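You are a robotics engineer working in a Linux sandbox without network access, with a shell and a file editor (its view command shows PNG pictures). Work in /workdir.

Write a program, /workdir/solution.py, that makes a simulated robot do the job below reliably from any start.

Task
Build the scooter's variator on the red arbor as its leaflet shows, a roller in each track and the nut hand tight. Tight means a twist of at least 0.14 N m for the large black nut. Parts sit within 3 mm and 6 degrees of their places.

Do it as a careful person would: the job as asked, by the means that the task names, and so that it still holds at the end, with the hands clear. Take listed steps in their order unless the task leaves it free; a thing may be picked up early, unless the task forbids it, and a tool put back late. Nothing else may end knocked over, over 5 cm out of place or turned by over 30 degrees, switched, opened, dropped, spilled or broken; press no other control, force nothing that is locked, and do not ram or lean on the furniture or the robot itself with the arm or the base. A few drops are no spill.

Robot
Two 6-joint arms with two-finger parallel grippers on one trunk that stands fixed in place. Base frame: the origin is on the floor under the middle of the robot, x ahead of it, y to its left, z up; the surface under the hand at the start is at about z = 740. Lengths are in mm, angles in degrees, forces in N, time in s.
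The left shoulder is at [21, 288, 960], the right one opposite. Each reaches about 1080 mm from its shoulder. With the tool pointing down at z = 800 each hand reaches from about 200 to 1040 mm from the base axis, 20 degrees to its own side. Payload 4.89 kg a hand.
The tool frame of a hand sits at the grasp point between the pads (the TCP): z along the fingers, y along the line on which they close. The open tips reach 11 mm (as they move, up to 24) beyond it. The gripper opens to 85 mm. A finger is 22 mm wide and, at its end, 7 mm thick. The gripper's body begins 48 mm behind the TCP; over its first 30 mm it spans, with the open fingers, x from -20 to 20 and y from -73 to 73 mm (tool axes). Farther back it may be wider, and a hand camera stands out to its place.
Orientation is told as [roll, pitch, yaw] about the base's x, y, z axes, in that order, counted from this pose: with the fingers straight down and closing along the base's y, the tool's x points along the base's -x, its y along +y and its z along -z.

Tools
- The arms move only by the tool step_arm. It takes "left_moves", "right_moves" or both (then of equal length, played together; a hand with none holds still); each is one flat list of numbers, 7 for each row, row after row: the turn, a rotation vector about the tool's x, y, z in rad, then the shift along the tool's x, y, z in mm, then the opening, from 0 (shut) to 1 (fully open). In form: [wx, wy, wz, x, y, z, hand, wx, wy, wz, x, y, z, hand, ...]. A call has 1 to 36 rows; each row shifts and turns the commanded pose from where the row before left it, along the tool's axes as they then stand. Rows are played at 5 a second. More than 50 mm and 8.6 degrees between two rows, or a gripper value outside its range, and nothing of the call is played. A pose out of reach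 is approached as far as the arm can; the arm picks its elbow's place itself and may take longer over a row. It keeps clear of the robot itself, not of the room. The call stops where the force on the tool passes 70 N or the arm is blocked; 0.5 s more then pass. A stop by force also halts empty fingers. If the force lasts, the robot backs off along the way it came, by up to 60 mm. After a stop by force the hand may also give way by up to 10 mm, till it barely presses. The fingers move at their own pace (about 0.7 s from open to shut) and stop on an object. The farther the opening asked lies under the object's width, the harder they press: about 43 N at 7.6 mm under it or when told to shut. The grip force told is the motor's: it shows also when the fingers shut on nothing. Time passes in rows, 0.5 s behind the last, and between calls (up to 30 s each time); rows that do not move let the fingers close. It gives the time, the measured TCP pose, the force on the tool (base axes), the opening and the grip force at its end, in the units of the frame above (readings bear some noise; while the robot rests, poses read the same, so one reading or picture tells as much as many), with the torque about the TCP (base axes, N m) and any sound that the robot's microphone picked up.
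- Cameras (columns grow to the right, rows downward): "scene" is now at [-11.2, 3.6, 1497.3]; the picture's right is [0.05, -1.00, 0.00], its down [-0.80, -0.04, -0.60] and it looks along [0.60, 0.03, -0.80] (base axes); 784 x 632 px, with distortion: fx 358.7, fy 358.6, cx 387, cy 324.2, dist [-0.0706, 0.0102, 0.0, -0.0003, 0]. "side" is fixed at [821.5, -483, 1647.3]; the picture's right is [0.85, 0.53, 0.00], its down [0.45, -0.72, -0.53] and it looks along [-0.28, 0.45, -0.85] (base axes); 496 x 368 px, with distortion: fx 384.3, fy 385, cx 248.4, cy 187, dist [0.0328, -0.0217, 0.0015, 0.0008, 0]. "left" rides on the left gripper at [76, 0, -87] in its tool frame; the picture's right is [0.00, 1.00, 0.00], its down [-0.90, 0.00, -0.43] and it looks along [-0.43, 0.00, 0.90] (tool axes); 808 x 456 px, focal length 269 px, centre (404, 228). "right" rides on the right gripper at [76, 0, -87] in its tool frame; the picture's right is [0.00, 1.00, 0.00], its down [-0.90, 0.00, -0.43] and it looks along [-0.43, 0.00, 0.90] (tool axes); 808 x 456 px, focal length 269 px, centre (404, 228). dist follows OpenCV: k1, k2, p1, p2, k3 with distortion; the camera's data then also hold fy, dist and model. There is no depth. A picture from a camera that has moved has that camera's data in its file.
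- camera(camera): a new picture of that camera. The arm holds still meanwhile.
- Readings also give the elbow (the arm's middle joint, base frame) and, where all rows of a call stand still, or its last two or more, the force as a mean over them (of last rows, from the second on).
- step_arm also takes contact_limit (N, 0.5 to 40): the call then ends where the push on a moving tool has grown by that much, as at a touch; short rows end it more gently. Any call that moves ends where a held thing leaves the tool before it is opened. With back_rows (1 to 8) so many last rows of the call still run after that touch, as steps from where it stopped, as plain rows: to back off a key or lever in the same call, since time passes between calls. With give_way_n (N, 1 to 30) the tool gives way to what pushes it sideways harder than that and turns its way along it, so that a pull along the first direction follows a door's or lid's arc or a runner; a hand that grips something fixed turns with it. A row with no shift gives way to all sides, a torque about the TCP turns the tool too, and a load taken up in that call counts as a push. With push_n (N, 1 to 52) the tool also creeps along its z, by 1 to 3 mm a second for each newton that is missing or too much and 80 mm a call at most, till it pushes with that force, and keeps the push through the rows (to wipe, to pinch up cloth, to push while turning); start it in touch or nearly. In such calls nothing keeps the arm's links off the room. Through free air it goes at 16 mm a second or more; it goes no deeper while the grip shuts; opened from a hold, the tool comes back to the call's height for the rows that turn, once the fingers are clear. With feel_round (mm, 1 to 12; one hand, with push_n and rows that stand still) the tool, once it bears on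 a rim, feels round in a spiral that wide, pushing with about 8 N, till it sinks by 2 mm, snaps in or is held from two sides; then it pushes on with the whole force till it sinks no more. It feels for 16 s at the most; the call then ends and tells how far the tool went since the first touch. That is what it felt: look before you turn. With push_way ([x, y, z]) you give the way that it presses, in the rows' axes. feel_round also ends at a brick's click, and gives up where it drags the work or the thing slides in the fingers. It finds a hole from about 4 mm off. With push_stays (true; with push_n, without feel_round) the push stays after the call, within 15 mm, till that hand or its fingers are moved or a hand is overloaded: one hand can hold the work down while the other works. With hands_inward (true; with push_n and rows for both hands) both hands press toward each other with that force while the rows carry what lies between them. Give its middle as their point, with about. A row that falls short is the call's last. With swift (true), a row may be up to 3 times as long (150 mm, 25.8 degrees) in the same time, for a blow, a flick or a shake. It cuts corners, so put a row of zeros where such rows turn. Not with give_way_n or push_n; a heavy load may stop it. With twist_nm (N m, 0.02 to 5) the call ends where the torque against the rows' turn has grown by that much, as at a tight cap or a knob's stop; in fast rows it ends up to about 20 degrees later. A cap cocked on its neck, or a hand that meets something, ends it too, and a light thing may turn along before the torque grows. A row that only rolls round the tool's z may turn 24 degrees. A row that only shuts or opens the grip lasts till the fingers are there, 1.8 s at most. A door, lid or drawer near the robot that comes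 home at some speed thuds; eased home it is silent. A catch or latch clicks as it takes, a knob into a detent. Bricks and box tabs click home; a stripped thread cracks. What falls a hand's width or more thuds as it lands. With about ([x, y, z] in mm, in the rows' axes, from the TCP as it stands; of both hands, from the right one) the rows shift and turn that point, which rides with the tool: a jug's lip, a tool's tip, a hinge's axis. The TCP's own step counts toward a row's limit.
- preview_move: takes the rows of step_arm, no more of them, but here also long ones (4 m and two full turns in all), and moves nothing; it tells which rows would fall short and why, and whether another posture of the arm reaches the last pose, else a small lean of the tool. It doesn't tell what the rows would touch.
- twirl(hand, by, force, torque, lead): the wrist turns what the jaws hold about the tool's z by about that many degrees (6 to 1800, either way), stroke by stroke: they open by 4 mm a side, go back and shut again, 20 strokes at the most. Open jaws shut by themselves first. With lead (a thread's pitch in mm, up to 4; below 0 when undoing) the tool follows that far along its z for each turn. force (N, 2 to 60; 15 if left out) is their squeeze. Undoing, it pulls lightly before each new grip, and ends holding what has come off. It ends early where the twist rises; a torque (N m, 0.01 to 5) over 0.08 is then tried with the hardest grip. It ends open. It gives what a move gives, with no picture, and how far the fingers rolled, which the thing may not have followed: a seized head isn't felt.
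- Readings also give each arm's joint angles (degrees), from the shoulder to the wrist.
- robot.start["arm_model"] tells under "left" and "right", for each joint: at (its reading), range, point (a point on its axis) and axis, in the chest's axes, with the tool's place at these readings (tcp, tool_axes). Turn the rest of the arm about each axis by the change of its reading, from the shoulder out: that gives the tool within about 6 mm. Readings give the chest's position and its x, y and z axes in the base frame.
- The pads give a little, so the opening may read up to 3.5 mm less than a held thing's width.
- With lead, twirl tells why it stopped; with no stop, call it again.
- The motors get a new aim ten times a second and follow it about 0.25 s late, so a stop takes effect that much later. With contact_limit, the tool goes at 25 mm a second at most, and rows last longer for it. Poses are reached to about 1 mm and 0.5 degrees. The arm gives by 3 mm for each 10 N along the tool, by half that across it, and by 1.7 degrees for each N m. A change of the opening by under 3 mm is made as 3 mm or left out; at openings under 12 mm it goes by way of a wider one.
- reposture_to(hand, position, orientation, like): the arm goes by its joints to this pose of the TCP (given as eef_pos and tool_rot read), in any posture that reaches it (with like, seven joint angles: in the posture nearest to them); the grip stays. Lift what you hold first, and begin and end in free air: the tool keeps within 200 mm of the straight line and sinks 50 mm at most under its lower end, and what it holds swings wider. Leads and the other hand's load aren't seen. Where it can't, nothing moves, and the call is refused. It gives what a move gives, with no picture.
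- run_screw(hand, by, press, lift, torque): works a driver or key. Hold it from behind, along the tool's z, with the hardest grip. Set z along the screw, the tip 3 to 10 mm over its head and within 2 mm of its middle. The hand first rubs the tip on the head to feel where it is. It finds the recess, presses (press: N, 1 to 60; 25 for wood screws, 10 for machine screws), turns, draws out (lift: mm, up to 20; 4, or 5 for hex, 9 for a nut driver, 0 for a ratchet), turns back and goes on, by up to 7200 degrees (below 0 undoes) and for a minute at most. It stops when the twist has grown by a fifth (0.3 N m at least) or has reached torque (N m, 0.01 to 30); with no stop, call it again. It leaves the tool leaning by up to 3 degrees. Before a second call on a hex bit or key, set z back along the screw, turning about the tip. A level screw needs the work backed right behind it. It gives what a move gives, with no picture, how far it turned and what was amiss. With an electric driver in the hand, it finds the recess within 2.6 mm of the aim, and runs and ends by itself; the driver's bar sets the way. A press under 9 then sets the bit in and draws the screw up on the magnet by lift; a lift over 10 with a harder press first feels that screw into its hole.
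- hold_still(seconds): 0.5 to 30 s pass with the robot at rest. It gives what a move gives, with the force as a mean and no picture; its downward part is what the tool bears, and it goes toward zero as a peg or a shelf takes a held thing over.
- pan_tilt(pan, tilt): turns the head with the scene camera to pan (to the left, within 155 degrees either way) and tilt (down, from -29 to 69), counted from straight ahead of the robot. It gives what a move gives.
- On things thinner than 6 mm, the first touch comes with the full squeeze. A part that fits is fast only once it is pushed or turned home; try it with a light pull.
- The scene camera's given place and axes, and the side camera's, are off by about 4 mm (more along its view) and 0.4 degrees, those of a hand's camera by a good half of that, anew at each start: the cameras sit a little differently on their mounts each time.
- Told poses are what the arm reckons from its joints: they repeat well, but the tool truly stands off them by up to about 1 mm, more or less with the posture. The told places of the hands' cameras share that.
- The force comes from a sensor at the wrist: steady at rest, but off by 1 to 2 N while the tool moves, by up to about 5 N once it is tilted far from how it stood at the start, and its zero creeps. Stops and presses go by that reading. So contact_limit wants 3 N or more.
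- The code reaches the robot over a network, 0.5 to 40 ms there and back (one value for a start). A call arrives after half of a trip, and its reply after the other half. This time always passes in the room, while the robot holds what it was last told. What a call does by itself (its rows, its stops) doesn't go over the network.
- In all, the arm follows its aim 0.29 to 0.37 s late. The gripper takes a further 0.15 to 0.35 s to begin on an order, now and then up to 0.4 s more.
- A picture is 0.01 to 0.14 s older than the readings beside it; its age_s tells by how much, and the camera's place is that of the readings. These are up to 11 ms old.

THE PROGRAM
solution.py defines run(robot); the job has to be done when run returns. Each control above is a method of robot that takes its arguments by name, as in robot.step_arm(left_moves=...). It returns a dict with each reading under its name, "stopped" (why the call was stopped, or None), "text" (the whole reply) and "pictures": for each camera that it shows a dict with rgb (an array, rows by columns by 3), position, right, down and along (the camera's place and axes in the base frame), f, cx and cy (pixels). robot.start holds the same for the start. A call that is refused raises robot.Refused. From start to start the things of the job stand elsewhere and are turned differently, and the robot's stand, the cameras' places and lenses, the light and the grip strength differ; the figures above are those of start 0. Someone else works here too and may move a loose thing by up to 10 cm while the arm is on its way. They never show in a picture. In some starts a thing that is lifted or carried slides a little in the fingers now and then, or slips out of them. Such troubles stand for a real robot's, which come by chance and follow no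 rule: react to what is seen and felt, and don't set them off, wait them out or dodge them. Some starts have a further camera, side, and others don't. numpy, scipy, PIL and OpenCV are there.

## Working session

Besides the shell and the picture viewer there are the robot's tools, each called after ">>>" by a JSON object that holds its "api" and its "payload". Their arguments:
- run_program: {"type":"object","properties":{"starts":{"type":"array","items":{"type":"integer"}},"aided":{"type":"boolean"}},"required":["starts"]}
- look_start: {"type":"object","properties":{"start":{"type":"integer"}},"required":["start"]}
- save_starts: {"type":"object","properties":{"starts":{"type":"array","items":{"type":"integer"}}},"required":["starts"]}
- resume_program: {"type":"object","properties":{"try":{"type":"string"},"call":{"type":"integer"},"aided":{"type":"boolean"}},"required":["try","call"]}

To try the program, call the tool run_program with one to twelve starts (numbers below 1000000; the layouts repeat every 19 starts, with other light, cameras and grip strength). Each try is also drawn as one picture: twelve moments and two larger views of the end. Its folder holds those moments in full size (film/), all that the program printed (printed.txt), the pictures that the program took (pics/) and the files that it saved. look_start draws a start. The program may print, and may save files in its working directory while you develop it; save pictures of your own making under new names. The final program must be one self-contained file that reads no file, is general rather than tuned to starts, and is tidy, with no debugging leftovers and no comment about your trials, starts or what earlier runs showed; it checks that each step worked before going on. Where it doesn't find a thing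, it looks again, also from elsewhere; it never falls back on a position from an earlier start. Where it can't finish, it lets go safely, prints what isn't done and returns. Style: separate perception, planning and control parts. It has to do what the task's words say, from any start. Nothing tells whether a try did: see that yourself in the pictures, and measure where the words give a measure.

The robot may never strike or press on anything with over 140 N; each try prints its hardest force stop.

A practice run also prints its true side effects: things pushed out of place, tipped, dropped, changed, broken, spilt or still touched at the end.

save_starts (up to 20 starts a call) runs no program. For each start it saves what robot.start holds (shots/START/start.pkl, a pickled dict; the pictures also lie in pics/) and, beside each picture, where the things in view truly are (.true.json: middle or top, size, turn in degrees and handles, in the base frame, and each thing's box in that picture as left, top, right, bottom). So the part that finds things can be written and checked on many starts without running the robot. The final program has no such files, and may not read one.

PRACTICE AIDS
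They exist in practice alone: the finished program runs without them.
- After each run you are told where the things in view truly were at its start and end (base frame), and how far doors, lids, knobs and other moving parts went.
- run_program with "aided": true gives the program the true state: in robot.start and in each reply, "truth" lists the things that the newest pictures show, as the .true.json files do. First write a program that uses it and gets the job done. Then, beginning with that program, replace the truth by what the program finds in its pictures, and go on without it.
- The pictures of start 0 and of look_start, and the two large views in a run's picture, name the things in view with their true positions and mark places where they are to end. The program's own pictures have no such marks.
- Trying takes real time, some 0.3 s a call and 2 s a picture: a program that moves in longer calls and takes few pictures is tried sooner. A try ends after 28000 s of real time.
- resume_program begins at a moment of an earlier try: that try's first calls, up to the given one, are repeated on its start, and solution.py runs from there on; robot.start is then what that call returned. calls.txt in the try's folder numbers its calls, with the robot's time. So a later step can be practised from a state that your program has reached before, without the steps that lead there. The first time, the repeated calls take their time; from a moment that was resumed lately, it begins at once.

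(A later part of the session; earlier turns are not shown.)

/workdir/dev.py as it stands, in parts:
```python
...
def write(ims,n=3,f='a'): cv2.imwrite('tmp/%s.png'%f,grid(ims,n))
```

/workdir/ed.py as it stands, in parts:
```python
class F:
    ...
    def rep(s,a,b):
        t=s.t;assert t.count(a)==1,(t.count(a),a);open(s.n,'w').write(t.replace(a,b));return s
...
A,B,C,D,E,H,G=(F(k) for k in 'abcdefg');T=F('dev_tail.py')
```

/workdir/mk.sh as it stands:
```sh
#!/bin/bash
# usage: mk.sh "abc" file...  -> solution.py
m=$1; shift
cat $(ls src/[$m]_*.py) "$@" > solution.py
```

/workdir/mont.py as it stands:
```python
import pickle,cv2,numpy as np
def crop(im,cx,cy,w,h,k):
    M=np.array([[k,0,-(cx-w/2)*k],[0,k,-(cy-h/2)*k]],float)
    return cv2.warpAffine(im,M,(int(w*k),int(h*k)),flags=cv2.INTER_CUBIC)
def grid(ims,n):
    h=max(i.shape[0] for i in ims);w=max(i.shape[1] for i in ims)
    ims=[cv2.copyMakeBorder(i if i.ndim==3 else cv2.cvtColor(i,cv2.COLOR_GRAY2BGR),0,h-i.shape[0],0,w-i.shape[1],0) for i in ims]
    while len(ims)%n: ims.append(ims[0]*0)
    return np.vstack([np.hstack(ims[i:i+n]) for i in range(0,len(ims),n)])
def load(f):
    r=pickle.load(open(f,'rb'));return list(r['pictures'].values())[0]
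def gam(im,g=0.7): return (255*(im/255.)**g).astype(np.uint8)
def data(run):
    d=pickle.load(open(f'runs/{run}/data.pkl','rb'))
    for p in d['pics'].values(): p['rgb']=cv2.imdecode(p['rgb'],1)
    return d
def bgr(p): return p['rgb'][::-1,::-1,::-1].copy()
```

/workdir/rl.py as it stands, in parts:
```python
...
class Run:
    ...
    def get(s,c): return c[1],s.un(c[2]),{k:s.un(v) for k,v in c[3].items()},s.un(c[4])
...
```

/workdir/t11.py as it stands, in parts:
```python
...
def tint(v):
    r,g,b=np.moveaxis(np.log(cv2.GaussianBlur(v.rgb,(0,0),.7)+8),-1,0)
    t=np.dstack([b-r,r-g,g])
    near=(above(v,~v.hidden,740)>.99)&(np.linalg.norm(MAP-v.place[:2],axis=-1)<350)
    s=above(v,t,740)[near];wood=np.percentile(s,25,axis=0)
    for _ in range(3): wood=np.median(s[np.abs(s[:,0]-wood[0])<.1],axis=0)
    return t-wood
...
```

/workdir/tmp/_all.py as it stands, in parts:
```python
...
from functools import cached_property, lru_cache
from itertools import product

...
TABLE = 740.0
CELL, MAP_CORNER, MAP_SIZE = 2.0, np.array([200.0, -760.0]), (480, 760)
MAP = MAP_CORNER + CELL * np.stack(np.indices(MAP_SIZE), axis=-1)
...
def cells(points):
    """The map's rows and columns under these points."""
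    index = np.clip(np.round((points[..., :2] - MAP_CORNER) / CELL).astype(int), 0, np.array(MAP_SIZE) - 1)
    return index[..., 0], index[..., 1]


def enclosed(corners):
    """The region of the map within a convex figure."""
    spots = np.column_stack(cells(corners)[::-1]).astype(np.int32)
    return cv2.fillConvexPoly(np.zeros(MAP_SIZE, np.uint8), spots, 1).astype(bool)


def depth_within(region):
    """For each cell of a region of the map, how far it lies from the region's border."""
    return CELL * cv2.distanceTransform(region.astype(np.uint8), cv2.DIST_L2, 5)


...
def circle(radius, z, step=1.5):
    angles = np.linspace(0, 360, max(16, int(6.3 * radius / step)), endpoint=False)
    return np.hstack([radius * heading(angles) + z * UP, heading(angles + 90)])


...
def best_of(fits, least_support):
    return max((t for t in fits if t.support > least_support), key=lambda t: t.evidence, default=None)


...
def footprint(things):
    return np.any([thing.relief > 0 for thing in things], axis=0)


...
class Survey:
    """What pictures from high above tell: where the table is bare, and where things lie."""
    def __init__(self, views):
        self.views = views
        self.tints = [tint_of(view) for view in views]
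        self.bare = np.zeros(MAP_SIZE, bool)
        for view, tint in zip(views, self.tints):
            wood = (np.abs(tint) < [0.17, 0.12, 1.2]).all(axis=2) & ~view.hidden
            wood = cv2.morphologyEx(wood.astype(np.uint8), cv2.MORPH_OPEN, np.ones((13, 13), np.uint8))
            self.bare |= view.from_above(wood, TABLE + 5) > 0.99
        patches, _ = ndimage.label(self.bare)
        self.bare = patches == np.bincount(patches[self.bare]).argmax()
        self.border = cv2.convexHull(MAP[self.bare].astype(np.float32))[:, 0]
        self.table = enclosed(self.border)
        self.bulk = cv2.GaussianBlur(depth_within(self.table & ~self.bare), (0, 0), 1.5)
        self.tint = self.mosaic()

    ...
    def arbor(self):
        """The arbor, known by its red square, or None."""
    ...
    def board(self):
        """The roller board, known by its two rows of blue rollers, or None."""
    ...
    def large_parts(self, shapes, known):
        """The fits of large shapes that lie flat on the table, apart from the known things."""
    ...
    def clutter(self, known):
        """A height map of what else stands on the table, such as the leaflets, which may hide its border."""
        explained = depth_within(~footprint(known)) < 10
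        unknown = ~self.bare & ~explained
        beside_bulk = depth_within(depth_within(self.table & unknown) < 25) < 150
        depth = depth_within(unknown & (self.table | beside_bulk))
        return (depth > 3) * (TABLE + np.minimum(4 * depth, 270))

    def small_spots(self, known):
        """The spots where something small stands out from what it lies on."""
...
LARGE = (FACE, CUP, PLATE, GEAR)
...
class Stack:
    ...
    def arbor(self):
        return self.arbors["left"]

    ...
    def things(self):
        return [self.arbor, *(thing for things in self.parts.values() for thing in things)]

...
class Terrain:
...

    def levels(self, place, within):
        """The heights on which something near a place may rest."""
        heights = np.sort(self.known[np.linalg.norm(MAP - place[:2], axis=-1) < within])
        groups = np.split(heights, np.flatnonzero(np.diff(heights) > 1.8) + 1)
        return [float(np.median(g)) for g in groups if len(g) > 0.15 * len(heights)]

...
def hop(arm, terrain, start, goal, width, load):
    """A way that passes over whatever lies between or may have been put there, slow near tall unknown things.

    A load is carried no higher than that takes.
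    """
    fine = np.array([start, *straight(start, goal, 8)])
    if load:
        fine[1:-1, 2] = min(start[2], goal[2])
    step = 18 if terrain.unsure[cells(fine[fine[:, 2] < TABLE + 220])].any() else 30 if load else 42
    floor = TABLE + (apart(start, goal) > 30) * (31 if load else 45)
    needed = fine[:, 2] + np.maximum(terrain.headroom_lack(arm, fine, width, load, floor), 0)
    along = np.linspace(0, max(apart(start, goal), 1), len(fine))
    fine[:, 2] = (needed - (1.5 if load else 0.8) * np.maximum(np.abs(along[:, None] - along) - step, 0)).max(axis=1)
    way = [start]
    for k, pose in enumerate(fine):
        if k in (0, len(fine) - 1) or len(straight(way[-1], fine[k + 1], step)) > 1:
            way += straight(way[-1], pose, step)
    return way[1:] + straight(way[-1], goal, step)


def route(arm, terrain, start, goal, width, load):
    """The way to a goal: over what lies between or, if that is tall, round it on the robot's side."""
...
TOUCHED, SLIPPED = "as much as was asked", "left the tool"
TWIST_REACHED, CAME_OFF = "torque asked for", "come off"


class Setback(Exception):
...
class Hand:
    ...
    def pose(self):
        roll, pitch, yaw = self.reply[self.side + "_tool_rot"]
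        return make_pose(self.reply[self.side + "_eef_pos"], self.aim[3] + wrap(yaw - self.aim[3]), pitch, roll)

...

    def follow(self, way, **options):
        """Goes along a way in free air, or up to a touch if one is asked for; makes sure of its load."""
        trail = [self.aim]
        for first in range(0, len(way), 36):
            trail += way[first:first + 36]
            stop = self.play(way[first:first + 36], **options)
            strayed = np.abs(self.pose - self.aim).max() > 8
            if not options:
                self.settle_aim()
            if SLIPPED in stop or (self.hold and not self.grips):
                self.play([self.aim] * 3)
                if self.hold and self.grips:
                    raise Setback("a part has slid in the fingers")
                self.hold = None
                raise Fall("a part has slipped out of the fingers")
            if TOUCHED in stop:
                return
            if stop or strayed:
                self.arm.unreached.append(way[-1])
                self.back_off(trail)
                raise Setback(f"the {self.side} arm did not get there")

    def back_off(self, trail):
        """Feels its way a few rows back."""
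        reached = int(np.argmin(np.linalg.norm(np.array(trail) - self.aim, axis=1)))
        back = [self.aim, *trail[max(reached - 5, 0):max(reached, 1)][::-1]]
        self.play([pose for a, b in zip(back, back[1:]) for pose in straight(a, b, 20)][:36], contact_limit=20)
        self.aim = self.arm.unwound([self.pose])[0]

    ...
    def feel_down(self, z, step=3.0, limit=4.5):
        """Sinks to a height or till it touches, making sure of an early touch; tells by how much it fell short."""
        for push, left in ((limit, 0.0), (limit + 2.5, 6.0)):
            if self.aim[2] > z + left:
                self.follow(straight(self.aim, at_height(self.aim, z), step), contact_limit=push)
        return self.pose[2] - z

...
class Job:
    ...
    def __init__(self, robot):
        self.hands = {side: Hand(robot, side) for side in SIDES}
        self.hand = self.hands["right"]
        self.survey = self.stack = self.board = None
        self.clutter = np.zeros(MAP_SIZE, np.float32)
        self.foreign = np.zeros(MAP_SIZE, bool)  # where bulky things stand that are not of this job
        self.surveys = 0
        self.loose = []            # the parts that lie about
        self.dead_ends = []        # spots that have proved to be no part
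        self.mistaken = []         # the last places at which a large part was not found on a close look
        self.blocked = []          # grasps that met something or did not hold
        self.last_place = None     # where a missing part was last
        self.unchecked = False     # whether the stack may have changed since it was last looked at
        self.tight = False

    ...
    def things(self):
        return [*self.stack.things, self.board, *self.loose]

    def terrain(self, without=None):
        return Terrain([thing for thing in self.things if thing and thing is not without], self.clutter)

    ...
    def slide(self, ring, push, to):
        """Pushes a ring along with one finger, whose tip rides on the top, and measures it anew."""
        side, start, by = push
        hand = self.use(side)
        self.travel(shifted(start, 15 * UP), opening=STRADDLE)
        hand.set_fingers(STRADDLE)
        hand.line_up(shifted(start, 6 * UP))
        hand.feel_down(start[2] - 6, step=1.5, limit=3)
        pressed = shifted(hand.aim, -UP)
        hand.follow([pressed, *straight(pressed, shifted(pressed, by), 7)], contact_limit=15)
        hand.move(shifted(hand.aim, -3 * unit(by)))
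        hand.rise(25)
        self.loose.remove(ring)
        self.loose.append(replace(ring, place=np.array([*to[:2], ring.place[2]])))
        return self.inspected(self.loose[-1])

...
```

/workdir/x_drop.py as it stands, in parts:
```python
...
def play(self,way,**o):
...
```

```bash
cd /workdir && cat dev.py | head -60; cat > t40.py <<'E'
# first surveys of runs -> cache of maps
from rl import *
out={}
for run in sys.argv[1:]:
    try:
        R=Run(run)
        cs=[c for c in R.calls if c[1]=='Survey']
        sv=Survey(R.get(cs[0])[1][0])
    except Exception as e: print(run,e);continue
    known=[sv.arbor(),sv.board()]
    fits=sv.large_parts(LARGE,known)
    for sh in LARGE:
        b=best_of([t for t in fits if t.shape is sh and t.support>0.25],0)
        if b: known.append(b)
    spots=sv.small_spots(known)
    pickle.dump(dict(bare=sv.bare,table=sv.table,tint=sv.tint.astype(np.float16),foot=footprint(known),old=sv.clutter(known),spots=[(s.place,s.merit) for s in spots],truth=R.start.get('truth')),open('tmp/sv_%s.pkl'%run,'wb'))
    print(run,len(known),flush=True)
E
(python3 t40.py 035_start119 035_start120 035_start121 035_start122 035_start123 035_start124 035_start125 035_start126 035_start127 035_start128 027_start100 027_start101 027_start102 027_start103 027_start104 > tmp/o1.txt 2>&1 &
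python3 t40.py 028_start110 028_start111 028_start112 028_start113 028_start114 028_start115 028_start116 028_start117 028_start118 027_start105 027_start106 027_start107 027_start108 027_start109 024_start14 > tmp/o2.txt 2>&1; wait); cat tmp/o1.txt tmp/o2.txt | tr '\n' ' '
```

```text
import sys,glob,pickle,time
from mont import *
def use(*mods):
    src=''.join(open(f).read() for f in sorted(glob.glob('src/*.py')) if not mods or f[4] in mods)
    open('tmp/_all.py','w').write(src)
    sys.path.insert(0,'tmp'); sys.modules.pop('_all',None)
    import _all
    sys._getframe(1).f_globals.update({k:v for k,v in vars(_all).items() if not k.startswith('__')})
    return _all
def draw(view,outlines,centre,w=120,h=None,k=4,text=None,g=0.7):
    h=h or w
    c=view.pixels(np.array(centre,float)) if len(centre)==3 else np.array(centre,float)
    im=gam(crop(view.rgb[...,::-1].astype(np.uint8).copy(),c[0],c[1],w,h,k),g)
    for o,col in zip(outlines,[(0,0,255),(0,255,0),(255,0,255),(255,255,0)]*9):
        for q in view.pixels(o[:,:3]):
            cv2.circle(im,tuple(((q-c+[w/2,h/2])*k*4).round().astype(int)),3,col,-1,cv2.LINE_AA,2)
    im=im[::-1,::-1].copy()
    if text: cv2.putText(im,text,(4,14),0,0.45,(0,255,255),1)
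    return im
def views(run):
    d=data(run);V=sys.modules['_all'].View
    class D(dict):
        def __missing__(s,n):
            p=d['pics'][n];s[n]=V(p,p['pose'],p['width'],p.get('mount',np.zeros(6)));s[n].truth=p.get('truth');return s[n]
    r=D();r.names=list(d['pics']);r.d=d;return r
def state(f): return pickle.load(open('runs/'+f,'rb'))
def out(t,v,covers=()): return sys.modules['_all'].carried(t.outline(v,covers),t.axes,t.place)
def write(ims,n=3,f='a'): cv2.imwrite('tmp/%s.png'%f,grid(ims,n))
035_start119 6 035_start120 6 035_start121 6 035_start122 6 035_start123 6 035_start124 6 035_start125 6 035_start126 6 035_start127 6 035_start128 6 027_start100 6 027_start101 6 027_start102 6 027_start103 6 027_start104 6 028_start110 6 028_start111 6 028_start112 6 028_start113 6 028_start114 6 028_start115 6 028_start116 6 028_start117 6 028_start118 6 027_start105 6 027_start106 6 027_start107 6 027_start108 6 027_start109 6 024_start14 6 
```

```bash
cd /workdir && cat > t41.py <<'E'
from rl import *
def clutter(bare,table,foot):
    unknown = ~bare & (depth_within(~foot) >= 10)
    inland = depth_within(table & unknown)
    depth = depth_within(unknown & (table | (depth_within(inland < 25) < 150)))
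    bodies, _ = ndimage.label(inland > 14)
    for body in np.unique(bodies[inland > 75]):
        stand = depth_within(~enclosed(cv2.convexHull(MAP[bodies == body].astype(np.float32))[:, 0])) < 14
        depth = np.maximum(depth, CELL * np.cumsum(np.logical_or.accumulate(stand), axis=0))
    return (depth > 3) * (TABLE + np.minimum(4 * depth, 270))
ims=[]
for f in sorted(glob.glob('tmp/sv_*.pkl')):
    d=pickle.load(open(f,'rb'))
    new=clutter(d['bare'],d['table'],d['foot'])
    im=np.dstack([d['bare']*120+d['foot']*100,np.clip(new-TABLE,0,255),np.clip(d['old']-TABLE,0,255)]).astype(np.uint8)
    for t in d['truth']:
        r,c=cells(np.array(t['centre']));cv2.circle(im,(int(c),int(r)),4,(255,255,255),-1)
    im=cv2.resize(im[150:][::-1,::-1],None,fx=.42,fy=.42,interpolation=cv2.INTER_AREA)
    cv2.putText(im,f[7:-4],(4,130),0,0.4,(255,255,255),1)
    ims.append(im)
write(ims,5)
E
python3 t41.py
```

```text
(no output)
```

View /workdir/tmp/a.png

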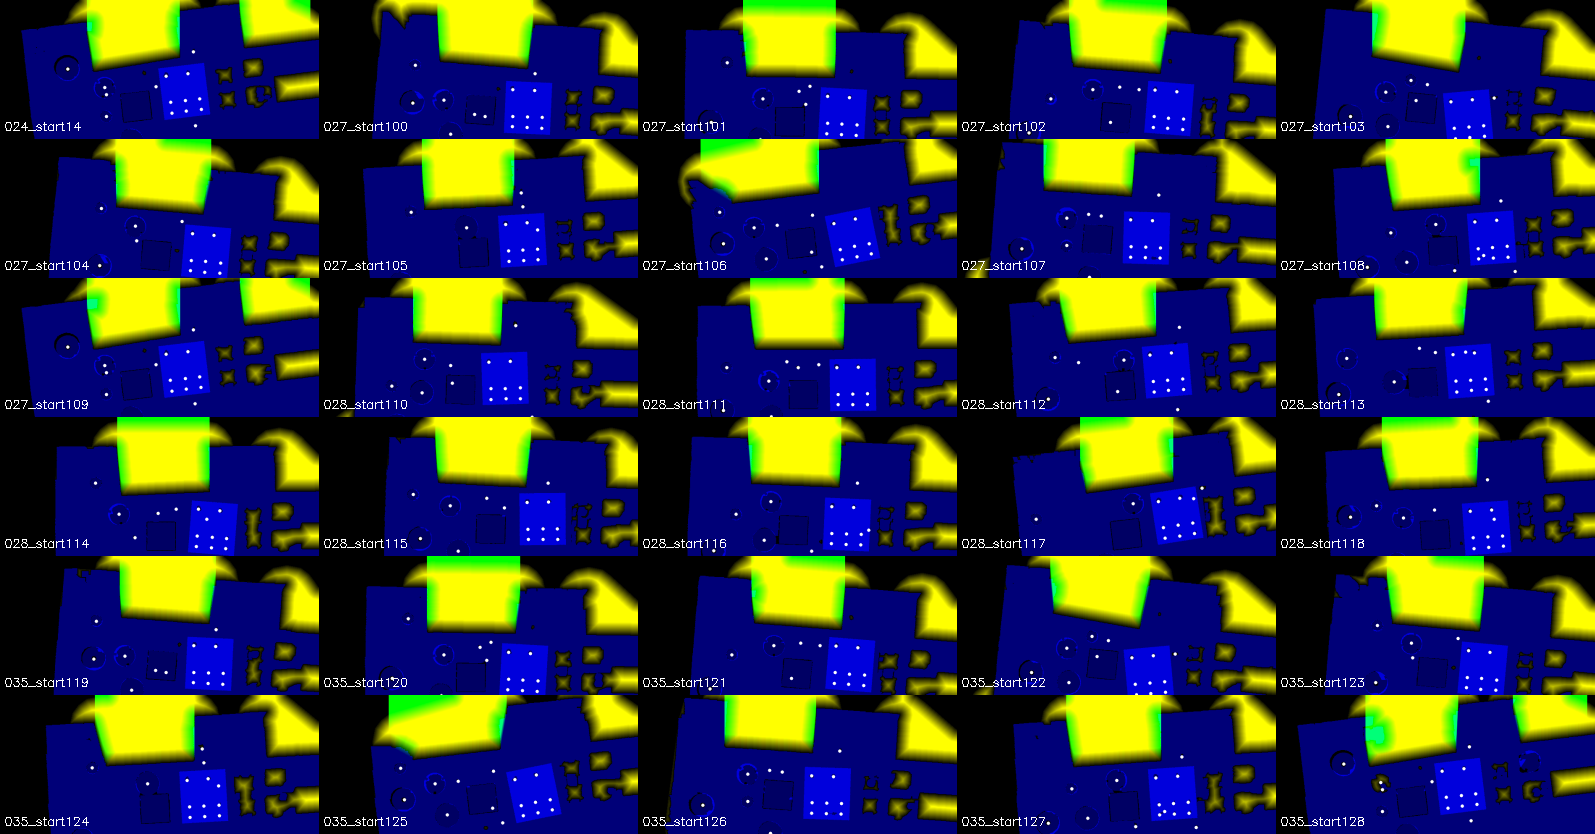

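```bash
cd /workdir && cat ed.py && cat > tmp/e.py <<'E'
from ed import *
A.rep("from itertools import product","from itertools import groupby, product")
A.rep('''def enclosed(corners):''','''def hull_of(region):
    """The corners of the smallest convex figure round a region of the map."""
    return cv2.convexHull(MAP[region].astype(np.float32))[:, 0]


def enclosed(corners):''')
D.rep("cv2.convexHull(MAP[self.bare].astype(np.float32))[:, 0]","hull_of(self.bare)")
D.rep('''        """A height map of what else stands on the table, such as the leaflets, which may hide its border."""
        explained = depth_within(~footprint(known)) < 10
        unknown = ~self.bare & ~explained
        beside_bulk = depth_within(depth_within(self.table & unknown) < 25) < 150
        depth = depth_within(unknown & (self.table | beside_bulk))
''','''        """A height map of what else stands on the table; the widest things are leaflets that lean back on their stands."""
        explained = depth_within(~footprint(known)) < 10
        unknown = ~self.bare & ~explained
        bulk = depth_within(self.table & unknown)
        depth = depth_within(unknown & (self.table | (depth_within(bulk < 25) < 150)))
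        bodies, _ = ndimage.label(bulk > 14)
        for body in np.unique(bodies[(bodies > 0) & (depth > 80)]):
            leaflet = depth_within(~enclosed(hull_of(bodies == body))) < 14
            depth = np.maximum(depth, CELL * np.logical_or.accumulate(leaflet).cumsum(axis=0))
''')
E.rep('''    def levels(self, place, within):''','''    def calls_for_care(self, pose):
        """Whether a pose is so near something tall and unknown that the hand should feel its way there."""
        return bool(self.unsure[cells(pose)] and pose[2] < TABLE + 250)

    def levels(self, place, within):''')
E.rep('''    """A way that passes over whatever lies between or may have been put there, slow near tall unknown things.

    A load is carried no higher than that takes.
    """
''','''    """A way that passes over whatever lies between or may have been put there; a load goes no higher than that takes."""
''')
E.rep("step = 18 if terrain.unsure[cells(fine[fine[:, 2] < TABLE + 220])].any() else 30 if load else 42","step = 30 if load else 42")
H.rep('''    def follow(self, way, **options):
        """Goes along a way in free air, or up to a touch if one is asked for; makes sure of its load."""
        trail = [self.aim]
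        for first in range(0, len(way), 36):
            trail += way[first:first + 36]
            stop = self.play(way[first:first + 36], **options)
            strayed = np.abs(self.pose - self.aim).max() > 8
            if not options:
''','''    def follow(self, way, touch=0.0, careful=False):
        """Goes along a way in free air, or up to a touch of a given force; makes sure of its load."""
        trail, options = [self.aim], {"contact_limit": touch or BUMP} if touch or careful else {}
        for first in range(0, len(way), 36):
            trail += way[first:first + 36]
            stop = self.play(way[first:first + 36], **options)
            strayed = np.abs(self.pose - self.aim).max() > 8
            if not touch:
''')
H.rep("            if TOUCHED in stop:\n                return","            if touch and TOUCHED in stop:\n                return")
H.rep("contact_limit=20)","contact_limit=BUMP)")
H.rep("contact_limit=push)","touch=push)")
H.rep('''"come off"
''','''"come off"
BUMP = 20.0  # the force at which a careful move ends
''')
G.rep("contact_limit=15)","touch=15)")
G.rep('''        hand = self.hand
        width = max(hand.width, opening or 0)
        way = route(hand.arm, self.terrain(), hand.aim, goal, width, hand.hold)
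        if opening is not None and hand.aim[2] < way[0][2] - 1:
            hand.follow(way[:1])
            way = way[1:]
        hand.opening = hand.opening if opening is None else opening
        hand.follow(way)
''','''        hand, terrain = self.hand, self.terrain()
        way = route(hand.arm, terrain, hand.aim, goal, max(hand.width, opening or 0), hand.hold)
        if opening is not None and hand.aim[2] < way[0][2] - 1:
            hand.follow([way.pop(0)], careful=terrain.calls_for_care(hand.aim))
        hand.opening = hand.opening if opening is None else opening
        for careful, poses in groupby(way, terrain.calls_for_care):
            hand.follow(list(poses), careful=careful)
''')
E
PYTHONPATH=. python3 tmp/e.py; grep -n "follow(" src/*.py x_*.py | cut -c1-170; cat x_drop.py
```

```text
class F:
    def __init__(s,k):
        import glob
        s.n=glob.glob('src/%s_*.py'%k)[0] if len(k)==1 else k
    @property
    def t(s): return open(s.n).read()
    def rep(s,a,b):
        t=s.t;assert t.count(a)==1,(t.count(a),a);open(s.n,'w').write(t.replace(a,b));return s
    def between(s,a,b,new):
        t=s.t;assert t.count(a)==1,(t.count(a),a);i=t.index(a);j=t.index(b,i+1) if b else len(t);open(s.n,'w').write(t[:i]+new+t[j:]);return s
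A,B,C,D,E,H,G=(F(k) for k in 'abcdefg');T=F('dev_tail.py')
src/f_hand.py:75:    def follow(self, way, touch=0.0, careful=False):
src/f_hand.py:105:        self.follow(straight(self.aim, goal, step))
src/f_hand.py:124:                self.follow(straight(self.aim, at_height(self.aim, z), step), touch=push)
src/g_job.py:53:            hand.follow([way.pop(0)], careful=terrain.calls_for_care(hand.aim))
src/g_job.py:56:            hand.follow(list(poses), careful=careful)
src/g_job.py:313:        hand.follow([pressed, *straight(pressed, shifted(pressed, by), 7)], touch=15)

# ---- development only: lets parts fall on purpose
import random
DROP={'plan':None,'armed':False}
KINDS={FACE:.5,SHIM:0,SLEEVE:.4,CUP:.5,ROLLER:.22,PLATE:.5,SLIDE:.3,GEAR:.5,WASHER:.5,NUT:.6}
_put_in=Job.put_in
def put_in(self):
    if DROP['plan'] is None:
        DROP['rng']=random.Random(str(self.hand.robot.start['left_eef_pos'])+SALT);DROP['plan']={}
    s=self.hand.hold.shape
    if DROP['plan'].get(s,0)<min(2,LEAFLET[s].count) and DROP['rng'].random()<KINDS[s]:
        DROP['plan'][s]=DROP['plan'].get(s,0)+1;DROP['armed']=True
    return _put_in(self)
Job.put_in=put_in
_play=Hand.play
def play(self,way,**o):
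    if not DROP['armed']: return _play(self,way,**o)
    DROP['armed']=False
    k=DROP['rng'].randrange(0,max(sum(apart(p,way[-1])>35 for p in way),1));way=(list(way)+[way[-1]]*3)[:min(k+4,36)];rows=[]
    for i,(a,b) in enumerate(zip([self.aim,*way],way)):
        axes=tool_axes(a)
        rows+=[*Rotation.from_matrix(axes.T@tool_axes(b)).as_rotvec(),*((b-a)[:3]@axes),(self.opening if i<k else self.held_width+4)/85]
    self.reply=self.robot.step_arm(**{self.side+'_moves':[float(v) for v in rows]});self.aim=way[-1]
    self.opening,op=self.held_width+4,self.opening;_play(self,[self.aim]*2);self.opening=op
    note('DROP',self.hold.shape.name,k,show(self.pose));print('drop',self.hold.shape.name.split()[-1],end='; ')
    return 'left the tool'
Hand.play=play
SALT='b'
```

```bash
cd /workdir && ./mk.sh a-g dev_tail.py && python3 -c "import solution"; wc -l solution.py
```

```text
2388 solution.py
```

>>> {"api": "run_program", "payload": {"starts": [128,129,130,131,132,133,134,135,136,137], "aided": true}}

```text
start 128: the program ran to its end; ended at 2283 s after 1107 calls; force stops 0; side effects: none; picture: runs/036_start128/film.png
truly, at the start (base frame, mm): vaned pulley face middle [490.0, 132.0, 757.0], turned 77.0 degrees; ribbed roller cup middle [830.0, 437.0, 760.0], turned 16.0 degrees; notched ramp plate middle [742.0, 261.0, 746.0], turned -100.0 degrees; starter gear middle [604.0, 253.0, 745.0], turned 111.0 degrees; wide copper shim middle [797.0, -33.0, 760.0], turned -83.0 degrees; steel drive sleeve middle [560.0, -170.0, 755.0], turned 112.0 degrees; gold washer middle [809.0, -135.0, 760.0], turned -83.0 degrees; blue roller weight middle [621.0, -59.0, 759.0], turned 7.0 degrees; blue roller weight middle [630.0, -129.0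, 759.0], turned 7.0 degrees; blue roller weight middle [638.0, -198.0, 759.0], turned 7.0 degrees; blue roller weight middle [671.0, -53.0, 759.0], turned 7.0 degrees; blue roller weight middle [679.0, -123.0, 759.0], turned 7.0 degrees; blue roller weight middle [688.0, -192.0, 759.0], turned 7.0 degrees; cream slide piece middle [709.0, 251.0, 750.0], turned -41.0 degrees; cream slide piece middle [746.0, 16.0, 749.0], turned 160.0 degrees; cream slide piece middle [913.0, -162.0, 749.0], turned -163.0 degrees
truly, at the end (base frame, mm): vaned pulley face middle [652.0, 110.0, 793.0], turned 100.0 degrees; ribbed roller cup middle [651.0, 111.0, 831.0], turned 46.0 degrees; notched ramp plate middle [651.0, 110.0, 847.0], turned 165.0 degrees; starter gear middle [652.0, 110.0, 858.0], turned 100.0 degrees; wide copper shim middle [652.0, 110.0, 810.0], turned -84.0 degrees; steel drive sleeve middle [651.0, 110.0, 826.0], turned 133.0 degrees; gold washer middle [651.0, 111.0, 864.0], turned -123.0 degrees; blue roller weight middle [623.0, 118.0, 830.0], turned 166.0 degrees; blue roller weight middle [643.0, 139.0, 830.0], turned 106.0 degrees; blue roller weight middle [671.0, 132.0, 830.0], turned 46.0 degrees; blue roller weight middle [679.0, 104.0, 831.0], turned -14.0 degrees; blue roller weight middle [631.0, 90.0, 831.0], turned -134.0 degrees; blue roller weight middle [659.0, 83.0, 830.0], turned -74.0 degrees; cream slide piece middle [682.0, 81.0, 845.0], turned -44.0 degrees; cream slide piece middle [610.0, 99.0, 845.0], turned -165.0 degrees; cream slide piece middle [662.0, 153.0, 845.0], turned 76.0 degrees
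The variator is built and its nut is hand tight.
calls 1107 real 3230 cpu 346 {'ste': 2183, 'cam': 180, 'twi': 228} setbacks 2

start 129: the program ran to its end; ended at 1852 s after 880 calls; force stops 0; side effects: none; picture: runs/036_start129/film.png
truly, at the start (base frame, mm): vaned pulley face middle [612.0, 269.0, 757.0], turned -108.0 degrees; ribbed roller cup middle [455.0, 387.0, 760.0], turned 101.0 degrees; notched ramp plate middle [772.0, 257.0, 746.0], turned -86.0 degrees; starter gear middle [643.0, 412.0, 745.0], turned -167.0 degrees; wide copper shim middle [758.0, -50.0, 760.0], turned -88.0 degrees; steel drive sleeve middle [742.0, 133.0, 755.0], turned 46.0 degrees; gold washer middle [762.0, -153.0, 760.0], turned -88.0 degrees; blue roller weight middle [581.0, -61.0, 759.0], turned 2.0 degrees; blue roller weight middle [583.0, -131.0, 759.0], turned 2.0 degrees; blue roller weight middle [585.0, -201.0, 759.0], turned 2.0 degrees; blue roller weight middle [631.0, -59.0, 759.0], turned 2.0 degrees; blue roller weight middle [633.0, -129.0, 759.0], turned 2.0 degrees; blue roller weight middle [635.0, -199.0, 759.0], turned 2.0 degrees; cream slide piece middle [658.0, 123.0, 759.0], turned -145.0 degrees; cream slide piece middle [496.0, -256.0, 749.0], turned -162.0 degrees; cream slide piece middle [932.0, -178.0, 749.0], turned -38.0 degrees
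truly, at the end (base frame, mm): vaned pulley face middle [626.0, 85.0, 793.0], turned -135.0 degrees; ribbed roller cup middle [627.0, 85.0, 831.0], turned 24.0 degrees; notched ramp plate middle [626.0, 85.0, 847.0], turned -96.0 degrees; starter gear middle [627.0, 84.0, 858.0], turned 158.0 degrees; wide copper shim middle [626.0, 85.0, 810.0], turned -89.0 degrees; steel drive sleeve middle [627.0, 85.0, 826.0], turned 44.0 degrees; gold washer middle [627.0, 85.0, 864.0], turned -85.0 degrees; blue roller weight middle [603.0, 102.0, 831.0], turned 145.0 degrees; blue roller weight middle [624.0, 57.0, 831.0], turned -96.0 degrees; blue roller weight middle [630.0, 114.0, 831.0], turned 85.0 degrees; blue roller weight middle [650.0, 68.0, 831.0], turned -36.0 degrees; blue roller weight middle [601.0, 73.0, 831.0], turned -156.0 degrees; blue roller weight middle [653.0, 97.0, 831.0], turned 25.0 degrees; cream slide piece middle [645.0, 46.0, 846.0], turned -65.0 degrees; cream slide piece middle [584.0, 89.0, 846.0], turned 174.0 degrees; cream slide piece middle [652.0, 119.0, 846.0], turned 55.0 degrees
The variator is built and its nut is hand tight.
calls 880 real 2745 cpu 240 {'ste': 1823, 'cam': 158, 'twi': 262} setbacks 1

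start 130: the program ran to its end; ended at 1774 s after 1035 calls; force stops 0; side effects: none; picture: runs/036_start130/film.png
truly, at the start (base frame, mm): vaned pulley face middle [498.0, 125.0, 757.0], turned -108.0 degrees; ribbed roller cup middle [528.0, 354.0, 760.0], turned 42.0 degrees; notched ramp plate middle [669.0, 135.0, 746.0], turned 10.0 degrees; starter gear middle [731.0, 337.0, 745.0], turned -178.0 degrees; wide copper shim middle [733.0, -187.0, 760.0], turned -89.0 degrees; steel drive sleeve middle [746.0, -102.0, 755.0], turned 78.0 degrees; gold washer middle [734.0, -290.0, 760.0], turned -89.0 degrees; blue roller weight middle [555.0, -194.0, 759.0], turned 1.0 degrees; blue roller weight middle [556.0, -264.0, 759.0], turned 1.0 degrees; blue roller weight middle [557.0, -334.0, 759.0], turned 1.0 degrees; blue roller weight middle [605.0, -194.0, 759.0], turned 1.0 degrees; blue roller weight middle [606.0, -264.0, 759.0], turned 1.0 degrees; blue roller weight middle [607.0, -334.0, 759.0], turned 1.0 degrees; cream slide piece middle [433.0, -23.0, 749.0], turned 71.0 degrees; cream slide piece middle [759.0, 50.0, 749.0], turned 87.0 degrees; cream slide piece middle [733.0, -3.0, 749.0], turned 6.0 degrees
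truly, at the end (base frame, mm): vaned pulley face middle [603.0, -29.0, 793.0], turned -97.0 degrees; ribbed roller cup middle [603.0, -29.0, 831.0], turned 24.0 degrees; notched ramp plate middle [604.0, -29.0, 847.0], turned 24.0 degrees; starter gear middle [604.0, -28.0, 858.0], turned 149.0 degrees; wide copper shim middle [603.0, -29.0, 810.0], turned -97.0 degrees; steel drive sleeve middle [603.0, -29.0, 826.0], turned 81.0 degrees; gold washer middle [604.0, -29.0, 864.0], turned -50.0 degrees; blue roller weight middle [577.0, -41.0, 831.0], turned -156.0 degrees; blue roller weight middle [607.0, 0.0, 831.0], turned 84.0 degrees; blue roller weight middle [579.0, -12.0, 831.0], turned 144.0 degrees; blue roller weight middle [629.0, -16.0, 831.0], turned 24.0 degrees; blue roller weight middle [626.0, -46.0, 831.0], turned -36.0 degrees; blue roller weight middle [599.0, -58.0, 831.0], turned -96.0 degrees; cream slide piece middle [561.0, -25.0, 846.0], turned 175.0 degrees; cream slide piece middle [620.0, -69.0, 846.0], turned -66.0 degrees; cream slide piece middle [629.0, 6.0, 846.0], turned 54.0 degrees
The variator is built and its nut is hand tight.
calls 1035 real 2672 cpu 203 {'ste': 1737, 'cam': 171, 'twi': 308} setbacks 3

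start 131: the program ran to its end; ended at 1382 s after 745 calls; force stops 0; side effects: none; picture: runs/036_start131/film.png
truly, at the start (base frame, mm): vaned pulley face middle [437.0, -1.0, 757.0], turned 40.0 degrees; ribbed roller cup middle [582.0, 325.0, 760.0], turned -125.0 degrees; notched ramp plate middle [767.0, -36.0, 746.0], turned -93.0 degrees; starter gear middle [780.0, 291.0, 745.0], turned -127.0 degrees; wide copper shim middle [793.0, -159.0, 760.0], turned -85.0 degrees; steel drive sleeve middle [756.0, 180.0, 755.0], turned 62.0 degrees; gold washer middle [802.0, -262.0, 760.0], turned -85.0 degrees; blue roller weight middle [616.0, -180.0, 759.0], turned 5.0 degrees; blue roller weight middle [623.0, -249.0, 759.0], turned 5.0 degrees; blue roller weight middle [629.0, -319.0, 759.0], turned 5.0 degrees; blue roller weight middle [666.0, -175.0, 759.0], turned 5.0 degrees; blue roller weight middle [672.0, -245.0, 759.0], turned 5.0 degrees; blue roller weight middle [679.0, -315.0, 759.0], turned 5.0 degrees; cream slide piece middle [923.0, -301.0, 749.0], turned -121.0 degrees; cream slide piece middle [618.0, -6.0, 759.0], turned -124.0 degrees; cream slide piece middle [531.0, -293.0, 749.0], turned -166.0 degrees
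truly, at the end (base frame, mm): vaned pulley face middle [645.0, -18.0, 793.0], turned 47.0 degrees; ribbed roller cup middle [646.0, -18.0, 831.0], turned 155.0 degrees; notched ramp plate middle [645.0, -19.0, 847.0], turned -86.0 degrees; starter gear middle [646.0, -19.0, 858.0], turned -158.0 degrees; wide copper shim middle [645.0, -18.0, 810.0], turned -88.0 degrees; steel drive sleeve middle [646.0, -18.0, 826.0], turned 38.0 degrees; gold washer middle [645.0, -18.0, 864.0], turned -89.0 degrees; blue roller weight middle [622.0, -34.0, 831.0], turned -145.0 degrees; blue roller weight middle [620.0, -6.0, 831.0], turned 155.0 degrees; blue roller weight middle [643.0, 11.0, 831.0], turned 95.0 degrees; blue roller weight middle [670.0, -2.0, 831.0], turned 35.0 degrees; blue roller weight middle [672.0, -30.0, 831.0], turned -25.0 degrees; blue roller weight middle [649.0, -47.0, 831.0], turned -85.0 degrees; cream slide piece middle [664.0, 20.0, 846.0], turned 65.0 degrees; cream slide piece middle [603.0, -22.0, 846.0], turned -176.0 degrees; cream slide piece middle [670.0, -53.0, 846.0], turned -55.0 degrees
The variator is built and its nut is hand tight.
calls 745 real 1989 cpu 88 {'ste': 1357, 'cam': 125, 'twi': 246} setbacks 0

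start 132: the program ran to its end; ended at 1654 s after 905 calls; force stops 0; side effects: none; picture: runs/036_start132/film.png
truly, at the start (base frame, mm): vaned pulley face middle [663.0, 195.0, 757.0], turned 95.0 degrees; ribbed roller cup middle [605.0, 459.0, 760.0], turned -89.0 degrees; notched ramp plate middle [775.0, 422.0, 746.0], turned -2.0 degrees; starter gear middle [454.0, 268.0, 745.0], turned 17.0 degrees; wide copper shim middle [794.0, -83.0, 760.0], turned -85.0 degrees; steel drive sleeve middle [804.0, 1.0, 755.0], turned 51.0 degrees; gold washer middle [802.0, -186.0, 760.0], turned -85.0 degrees; blue roller weight middle [617.0, -102.0, 759.0], turned 5.0 degrees; blue roller weight middle [623.0, -172.0, 759.0], turned 5.0 degrees; blue roller weight middle [628.0, -242.0, 759.0], turned 5.0 degrees; blue roller weight middle [667.0, -98.0, 759.0], turned 5.0 degrees; blue roller weight middle [673.0, -168.0, 759.0], turned 5.0 degrees; blue roller weight middle [678.0, -238.0, 759.0], turned 5.0 degrees; cream slide piece middle [824.0, 77.0, 749.0], turned 14.0 degrees; cream slide piece middle [806.0, -145.0, 759.0], turned -62.0 degrees; cream slide piece middle [572.0, -253.0, 749.0], turned 104.0 degrees
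truly, at the end (base frame, mm): vaned pulley face middle [663.0, 60.0, 793.0], turned 96.0 degrees; ribbed roller cup middle [663.0, 60.0, 831.0], turned -87.0 degrees; notched ramp plate middle [663.0, 60.0, 847.0], turned -87.0 degrees; starter gear middle [663.0, 60.0, 858.0], turned -2.0 degrees; wide copper shim middle [663.0, 60.0, 810.0], turned -84.0 degrees; steel drive sleeve middle [662.0, 60.0, 826.0], turned 53.0 degrees; gold washer middle [663.0, 60.0, 864.0], turned -135.0 degrees; blue roller weight middle [664.0, 31.0, 831.0], turned -87.0 degrees; blue roller weight middle [687.0, 75.0, 831.0], turned 33.0 degrees; blue roller weight middle [661.0, 89.0, 831.0], turned 93.0 degrees; blue roller weight middle [639.0, 44.0, 831.0], turned -147.0 degrees; blue roller weight middle [688.0, 46.0, 831.0], turned -27.0 degrees; blue roller weight middle [637.0, 74.0, 831.0], turned 153.0 degrees; cream slide piece middle [682.0, 99.0, 846.0], turned 64.0 degrees; cream slide piece middle [686.0, 24.0, 846.0], turned -56.0 degrees; cream slide piece middle [620.0, 57.0, 846.0], turned -178.0 degrees
The variator is built and its nut is hand tight.
calls 905 real 2514 cpu 231 {'ste': 1600, 'cam': 158, 'twi': 258} setbacks 3

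start 133: the program ran to its end; ended at 1367 s after 789 calls; force stops 0; side effects: none; picture: runs/036_start133/film.png
truly, at the start (base frame, mm): vaned pulley face middle [429.0, 74.0, 757.0], turned -81.0 degrees; ribbed roller cup middle [426.0, 348.0, 760.0], turned 135.0 degrees; notched ramp plate middle [696.0, 192.0, 746.0], turned 163.0 degrees; starter gear middle [843.0, 303.0, 745.0], turned 98.0 degrees; wide copper shim middle [719.0, -186.0, 760.0], turned -94.0 degrees; steel drive sleeve middle [719.0, -81.0, 755.0], turned 23.0 degrees; gold washer middle [711.0, -289.0, 760.0], turned -94.0 degrees; blue roller weight middle [542.0, -177.0, 759.0], turned -4.0 degrees; blue roller weight middle [536.0, -247.0, 759.0], turned -4.0 degrees; blue roller weight middle [531.0, -317.0, 759.0], turned -4.0 degrees; blue roller weight middle [592.0, -181.0, 759.0], turned -4.0 degrees; blue roller weight middle [586.0, -251.0, 759.0], turned -4.0 degrees; blue roller weight middle [581.0, -321.0, 759.0], turned -4.0 degrees; cream slide piece middle [584.0, 117.0, 749.0], turned 85.0 degrees; cream slide piece middle [671.0, -226.0, 759.0], turned -50.0 degrees; cream slide piece middle [699.0, 6.0, 749.0], turned 27.0 degrees
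truly, at the end (base frame, mm): vaned pulley face middle [591.0, -8.0, 793.0], turned -85.0 degrees; ribbed roller cup middle [592.0, -8.0, 831.0], turned 151.0 degrees; notched ramp plate middle [592.0, -8.0, 847.0], turned 151.0 degrees; starter gear middle [592.0, -8.0, 858.0], turned 68.0 degrees; wide copper shim middle [591.0, -8.0, 810.0], turned -85.0 degrees; steel drive sleeve middle [592.0, -8.0, 826.0], turned 50.0 degrees; gold washer middle [591.0, -8.0, 864.0], turned -84.0 degrees; blue roller weight middle [616.0, 8.0, 831.0], turned 31.0 degrees; blue roller weight middle [593.0, -37.0, 831.0], turned -89.0 degrees; blue roller weight middle [592.0, 21.0, 831.0], turned 91.0 degrees; blue roller weight middle [567.0, -23.0, 831.0], turned -149.0 degrees; blue roller weight middle [617.0, -22.0, 831.0], turned -29.0 degrees; blue roller weight middle [566.0, 6.0, 831.0], turned 151.0 degrees; cream slide piece middle [548.0, -8.0, 846.0], turned -177.0 degrees; cream slide piece middle [614.0, -45.0, 846.0], turned -59.0 degrees; cream slide piece middle [612.0, 29.0, 846.0], turned 61.0 degrees
The variator is built and its nut is hand tight.
calls 789 real 2034 cpu 89 {'ste': 1417, 'cam': 128, 'twi': 251} setbacks 0

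start 134: the program ran to its end; ended at 1427 s after 773 calls; force stops 0; side effects: none; picture: runs/036_start134/film.png
truly, at the start (base frame, mm): vaned pulley face middle [519.0, 95.0, 757.0], turned 141.0 degrees; ribbed roller cup middle [579.0, 277.0, 760.0], turned 85.0 degrees; notched ramp plate middle [736.0, 134.0, 746.0], turned 85.0 degrees; starter gear middle [790.0, 310.0, 745.0], turned 46.0 degrees; wide copper shim middle [753.0, -231.0, 760.0], turned -90.0 degrees; steel drive sleeve middle [726.0, -125.0, 755.0], turned -52.0 degrees; gold washer middle [754.0, -334.0, 760.0], turned -90.0 degrees; blue roller weight middle [575.0, -238.0, 759.0], turned 0.0 degrees; blue roller weight middle [576.0, -308.0, 759.0], turned 0.0 degrees; blue roller weight middle [576.0, -378.0, 759.0], turned 0.0 degrees; blue roller weight middle [625.0, -237.0, 759.0], turned 0.0 degrees; blue roller weight middle [626.0, -307.0, 759.0], turned 0.0 degrees; blue roller weight middle [626.0, -377.0, 759.0], turned 0.0 degrees; cream slide piece middle [773.0, -39.0, 749.0], turned -3.0 degrees; cream slide piece middle [843.0, -331.0, 749.0], turned 145.0 degrees; cream slide piece middle [400.0, -243.0, 749.0], turned -91.0 degrees
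truly, at the end (base frame, mm): vaned pulley face middle [626.0, -59.0, 793.0], turned 130.0 degrees; ribbed roller cup middle [626.0, -60.0, 831.0], turned 30.0 degrees; notched ramp plate middle [626.0, -60.0, 847.0], turned 30.0 degrees; starter gear middle [625.0, -60.0, 858.0], turned 12.0 degrees; wide copper shim middle [626.0, -59.0, 810.0], turned -95.0 degrees; steel drive sleeve middle [625.0, -60.0, 826.0], turned -52.0 degrees; gold washer middle [625.0, -60.0, 864.0], turned -4.0 degrees; blue roller weight middle [600.0, -74.0, 831.0], turned -150.0 degrees; blue roller weight middle [600.0, -46.0, 831.0], turned 150.0 degrees; blue roller weight middle [625.0, -89.0, 831.0], turned -89.0 degrees; blue roller weight middle [650.0, -45.0, 831.0], turned 30.0 degrees; blue roller weight middle [651.0, -74.0, 831.0], turned -30.0 degrees; blue roller weight middle [626.0, -31.0, 831.0], turned 90.0 degrees; cream slide piece middle [647.0, -23.0, 846.0], turned 61.0 degrees; cream slide piece middle [647.0, -98.0, 846.0], turned -59.0 degrees; cream slide piece middle [584.0, -61.0, 846.0], turned 180.0 degrees
The variator is built and its nut is hand tight.
calls 773 real 1981 cpu 82 {'ste': 1396, 'cam': 128, 'twi': 246} setbacks 0

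start 135: the program ran to its end; ended at 1506 s after 855 calls; force stops 0; side effects: none; picture: runs/036_start135/film.png
truly, at the start (base frame, mm): vaned pulley face middle [573.0, 158.0, 757.0], turned 119.0 degrees; ribbed roller cup middle [522.0, 398.0, 760.0], turned 88.0 degrees; notched ramp plate middle [755.0, 126.0, 746.0], turned 3.0 degrees; starter gear middle [696.0, 293.0, 745.0], turned -3.0 degrees; wide copper shim middle [733.0, -165.0, 760.0], turned -92.0 degrees; steel drive sleeve middle [845.0, -286.0, 755.0], turned 44.0 degrees; gold washer middle [729.0, -267.0, 760.0], turned -92.0 degrees; blue roller weight middle [556.0, -162.0, 759.0], turned -2.0 degrees; blue roller weight middle [553.0, -232.0, 759.0], turned -2.0 degrees; blue roller weight middle [550.0, -302.0, 759.0], turned -2.0 degrees; blue roller weight middle [605.0, -164.0, 759.0], turned -2.0 degrees; blue roller weight middle [602.0, -234.0, 759.0], turned -2.0 degrees; blue roller weight middle [600.0, -304.0, 759.0], turned -2.0 degrees; cream slide piece middle [398.0, -102.0, 749.0], turned 160.0 degrees; cream slide piece middle [520.0, -67.0, 749.0], turned 117.0 degrees; cream slide piece middle [621.0, -339.0, 759.0], turned -75.0 degrees
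truly, at the end (base frame, mm): vaned pulley face middle [620.0, 19.0, 793.0], turned 89.0 degrees; ribbed roller cup middle [620.0, 19.0, 831.0], turned 24.0 degrees; notched ramp plate middle [620.0, 19.0, 847.0], turned 24.0 degrees; starter gear middle [620.0, 19.0, 858.0], turned -29.0 degrees; wide copper shim middle [620.0, 19.0, 810.0], turned -46.0 degrees; steel drive sleeve middle [620.0, 19.0, 826.0], turned 44.0 degrees; gold washer middle [620.0, 19.0, 864.0], turned 4.0 degrees; blue roller weight middle [618.0, -9.0, 831.0], turned -96.0 degrees; blue roller weight middle [644.0, 3.0, 831.0], turned -36.0 degrees; blue roller weight middle [622.0, 48.0, 831.0], turned 84.0 degrees; blue roller weight middle [594.0, 8.0, 831.0], turned -156.0 degrees; blue roller weight middle [646.0, 31.0, 831.0], turned 24.0 degrees; blue roller weight middle [596.0, 36.0, 831.0], turned 144.0 degrees; cream slide piece middle [645.0, 53.0, 846.0], turned 55.0 degrees; cream slide piece middle [577.0, 24.0, 846.0], turned 174.0 degrees; cream slide piece middle [637.0, -20.0, 846.0], turned -66.0 degrees
The variator is built and its nut is hand tight.
calls 855 real 2269 cpu 156 {'ste': 1510, 'cam': 135, 'twi': 250} setbacks 1

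start 136: the program ran to its end; ended at 1351 s after 750 calls; force stops 0; side effects: none; picture: runs/036_start136/film.png
truly, at the start (base frame, mm): vaned pulley face middle [453.0, 45.0, 757.0], turned -160.0 degrees; ribbed roller cup middle [391.0, 201.0, 760.0], turned -57.0 degrees; notched ramp plate middle [746.0, -79.0, 746.0], turned -86.0 degrees; starter gear middle [671.0, 382.0, 745.0], turned 24.0 degrees; wide copper shim middle [757.0, -200.0, 760.0], turned -81.0 degrees; steel drive sleeve middle [819.0, -407.0, 751.0], turned 4.0 degrees; gold washer middle [773.0, -302.0, 760.0], turned -81.0 degrees; blue roller weight middle [582.0, -233.0, 759.0], turned 9.0 degrees; blue roller weight middle [593.0, -302.0, 759.0], turned 9.0 degrees; blue roller weight middle [604.0, -371.0, 759.0], turned 9.0 degrees; blue roller weight middle [632.0, -225.0, 759.0], turned 9.0 degrees; blue roller weight middle [643.0, -294.0, 759.0], turned 9.0 degrees; blue roller weight middle [653.0, -363.0, 759.0], turned 9.0 degrees; cream slide piece middle [770.0, -367.0, 759.0], turned 116.0 degrees; cream slide piece middle [459.0, -319.0, 749.0], turned -38.0 degrees; cream slide piece middle [469.0, -193.0, 749.0], turned -78.0 degrees
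truly, at the end (base frame, mm): vaned pulley face middle [599.0, -46.0, 793.0], turned -175.0 degrees; ribbed roller cup middle [600.0, -46.0, 831.0], turned -83.0 degrees; notched ramp plate middle [600.0, -46.0, 847.0], turned -84.0 degrees; starter gear middle [600.0, -47.0, 858.0], turned -19.0 degrees; wide copper shim middle [599.0, -46.0, 810.0], turned -40.0 degrees; steel drive sleeve middle [599.0, -46.0, 826.0], turned 95.0 degrees; gold washer middle [600.0, -45.0, 864.0], turned -42.0 degrees; blue roller weight middle [577.0, -64.0, 831.0], turned -143.0 degrees; blue roller weight middle [573.0, -35.0, 831.0], turned 157.0 degrees; blue roller weight middle [603.0, -75.0, 831.0], turned -83.0 degrees; blue roller weight middle [622.0, -28.0, 831.0], turned 37.0 degrees; blue roller weight middle [626.0, -57.0, 831.0], turned -23.0 degrees; blue roller weight middle [595.0, -18.0, 831.0], turned 97.0 degrees; cream slide piece middle [625.0, -80.0, 846.0], turned -53.0 degrees; cream slide piece middle [617.0, -6.0, 846.0], turned 66.0 degrees; cream slide piece middle [556.0, -51.0, 846.0], turned -173.0 degrees
The variator is built and its nut is hand tight.
calls 750 real 2018 cpu 82 {'ste': 1394, 'cam': 127, 'twi': 252} setbacks 0

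start 137: the program ran to its end; ended at 1506 s after 832 calls; force stops 0; side effects: none; picture: runs/036_start137/film.png
truly, at the start (base frame, mm): vaned pulley face middle [458.0, 178.0, 757.0], turned 57.0 degrees; ribbed roller cup middle [682.0, 406.0, 760.0], turned -175.0 degrees; notched ramp plate middle [678.0, 153.0, 746.0], turned -102.0 degrees; starter gear middle [736.0, 280.0, 745.0], turned 28.0 degrees; wide copper shim middle [710.0, -166.0, 760.0], turned -86.0 degrees; steel drive sleeve middle [480.0, 66.0, 755.0], turned 10.0 degrees; gold washer middle [717.0, -269.0, 760.0], turned -86.0 degrees; blue roller weight middle [533.0, -184.0, 759.0], turned 4.0 degrees; blue roller weight middle [538.0, -254.0, 759.0], turned 4.0 degrees; blue roller weight middle [543.0, -324.0, 759.0], turned 4.0 degrees; blue roller weight middle [583.0, -180.0, 759.0], turned 4.0 degrees; blue roller weight middle [588.0, -250.0, 759.0], turned 4.0 degrees; blue roller weight middle [593.0, -320.0, 759.0], turned 4.0 degrees; cream slide piece middle [715.0, 4.0, 749.0], turned 139.0 degrees; cream slide piece middle [672.0, -279.0, 759.0], turned 144.0 degrees; cream slide piece middle [861.0, -247.0, 749.0], turned 71.0 degrees
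truly, at the end (base frame, mm): vaned pulley face middle [599.0, -1.0, 793.0], turned 41.0 degrees; ribbed roller cup middle [599.0, -2.0, 831.0], turned 149.0 degrees; notched ramp plate middle [598.0, -1.0, 847.0], turned -91.0 degrees; starter gear middle [599.0, -1.0, 858.0], turned -1.0 degrees; wide copper shim middle [599.0, -1.0, 810.0], turned -93.0 degrees; steel drive sleeve middle [599.0, -1.0, 826.0], turned -5.0 degrees; gold washer middle [599.0, -1.0, 864.0], turned -45.0 degrees; blue roller weight middle [624.0, 13.0, 831.0], turned 29.0 degrees; blue roller weight middle [599.0, -31.0, 831.0], turned -91.0 degrees; blue roller weight middle [599.0, 27.0, 831.0], turned 89.0 degrees; blue roller weight middle [574.0, -16.0, 831.0], turned -151.0 degrees; blue roller weight middle [624.0, -16.0, 831.0], turned -31.0 degrees; blue roller weight middle [574.0, 13.0, 831.0], turned 149.0 degrees; cream slide piece middle [556.0, -1.0, 846.0], turned 179.0 degrees; cream slide piece middle [619.0, -38.0, 846.0], turned -61.0 degrees; cream slide piece middle [621.0, 35.0, 846.0], turned 59.0 degrees
The variator is built and its nut is hand tight.
calls 832 real 2199 cpu 112 {'ste': 1519, 'cam': 145, 'twi': 253} setbacks 2
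```

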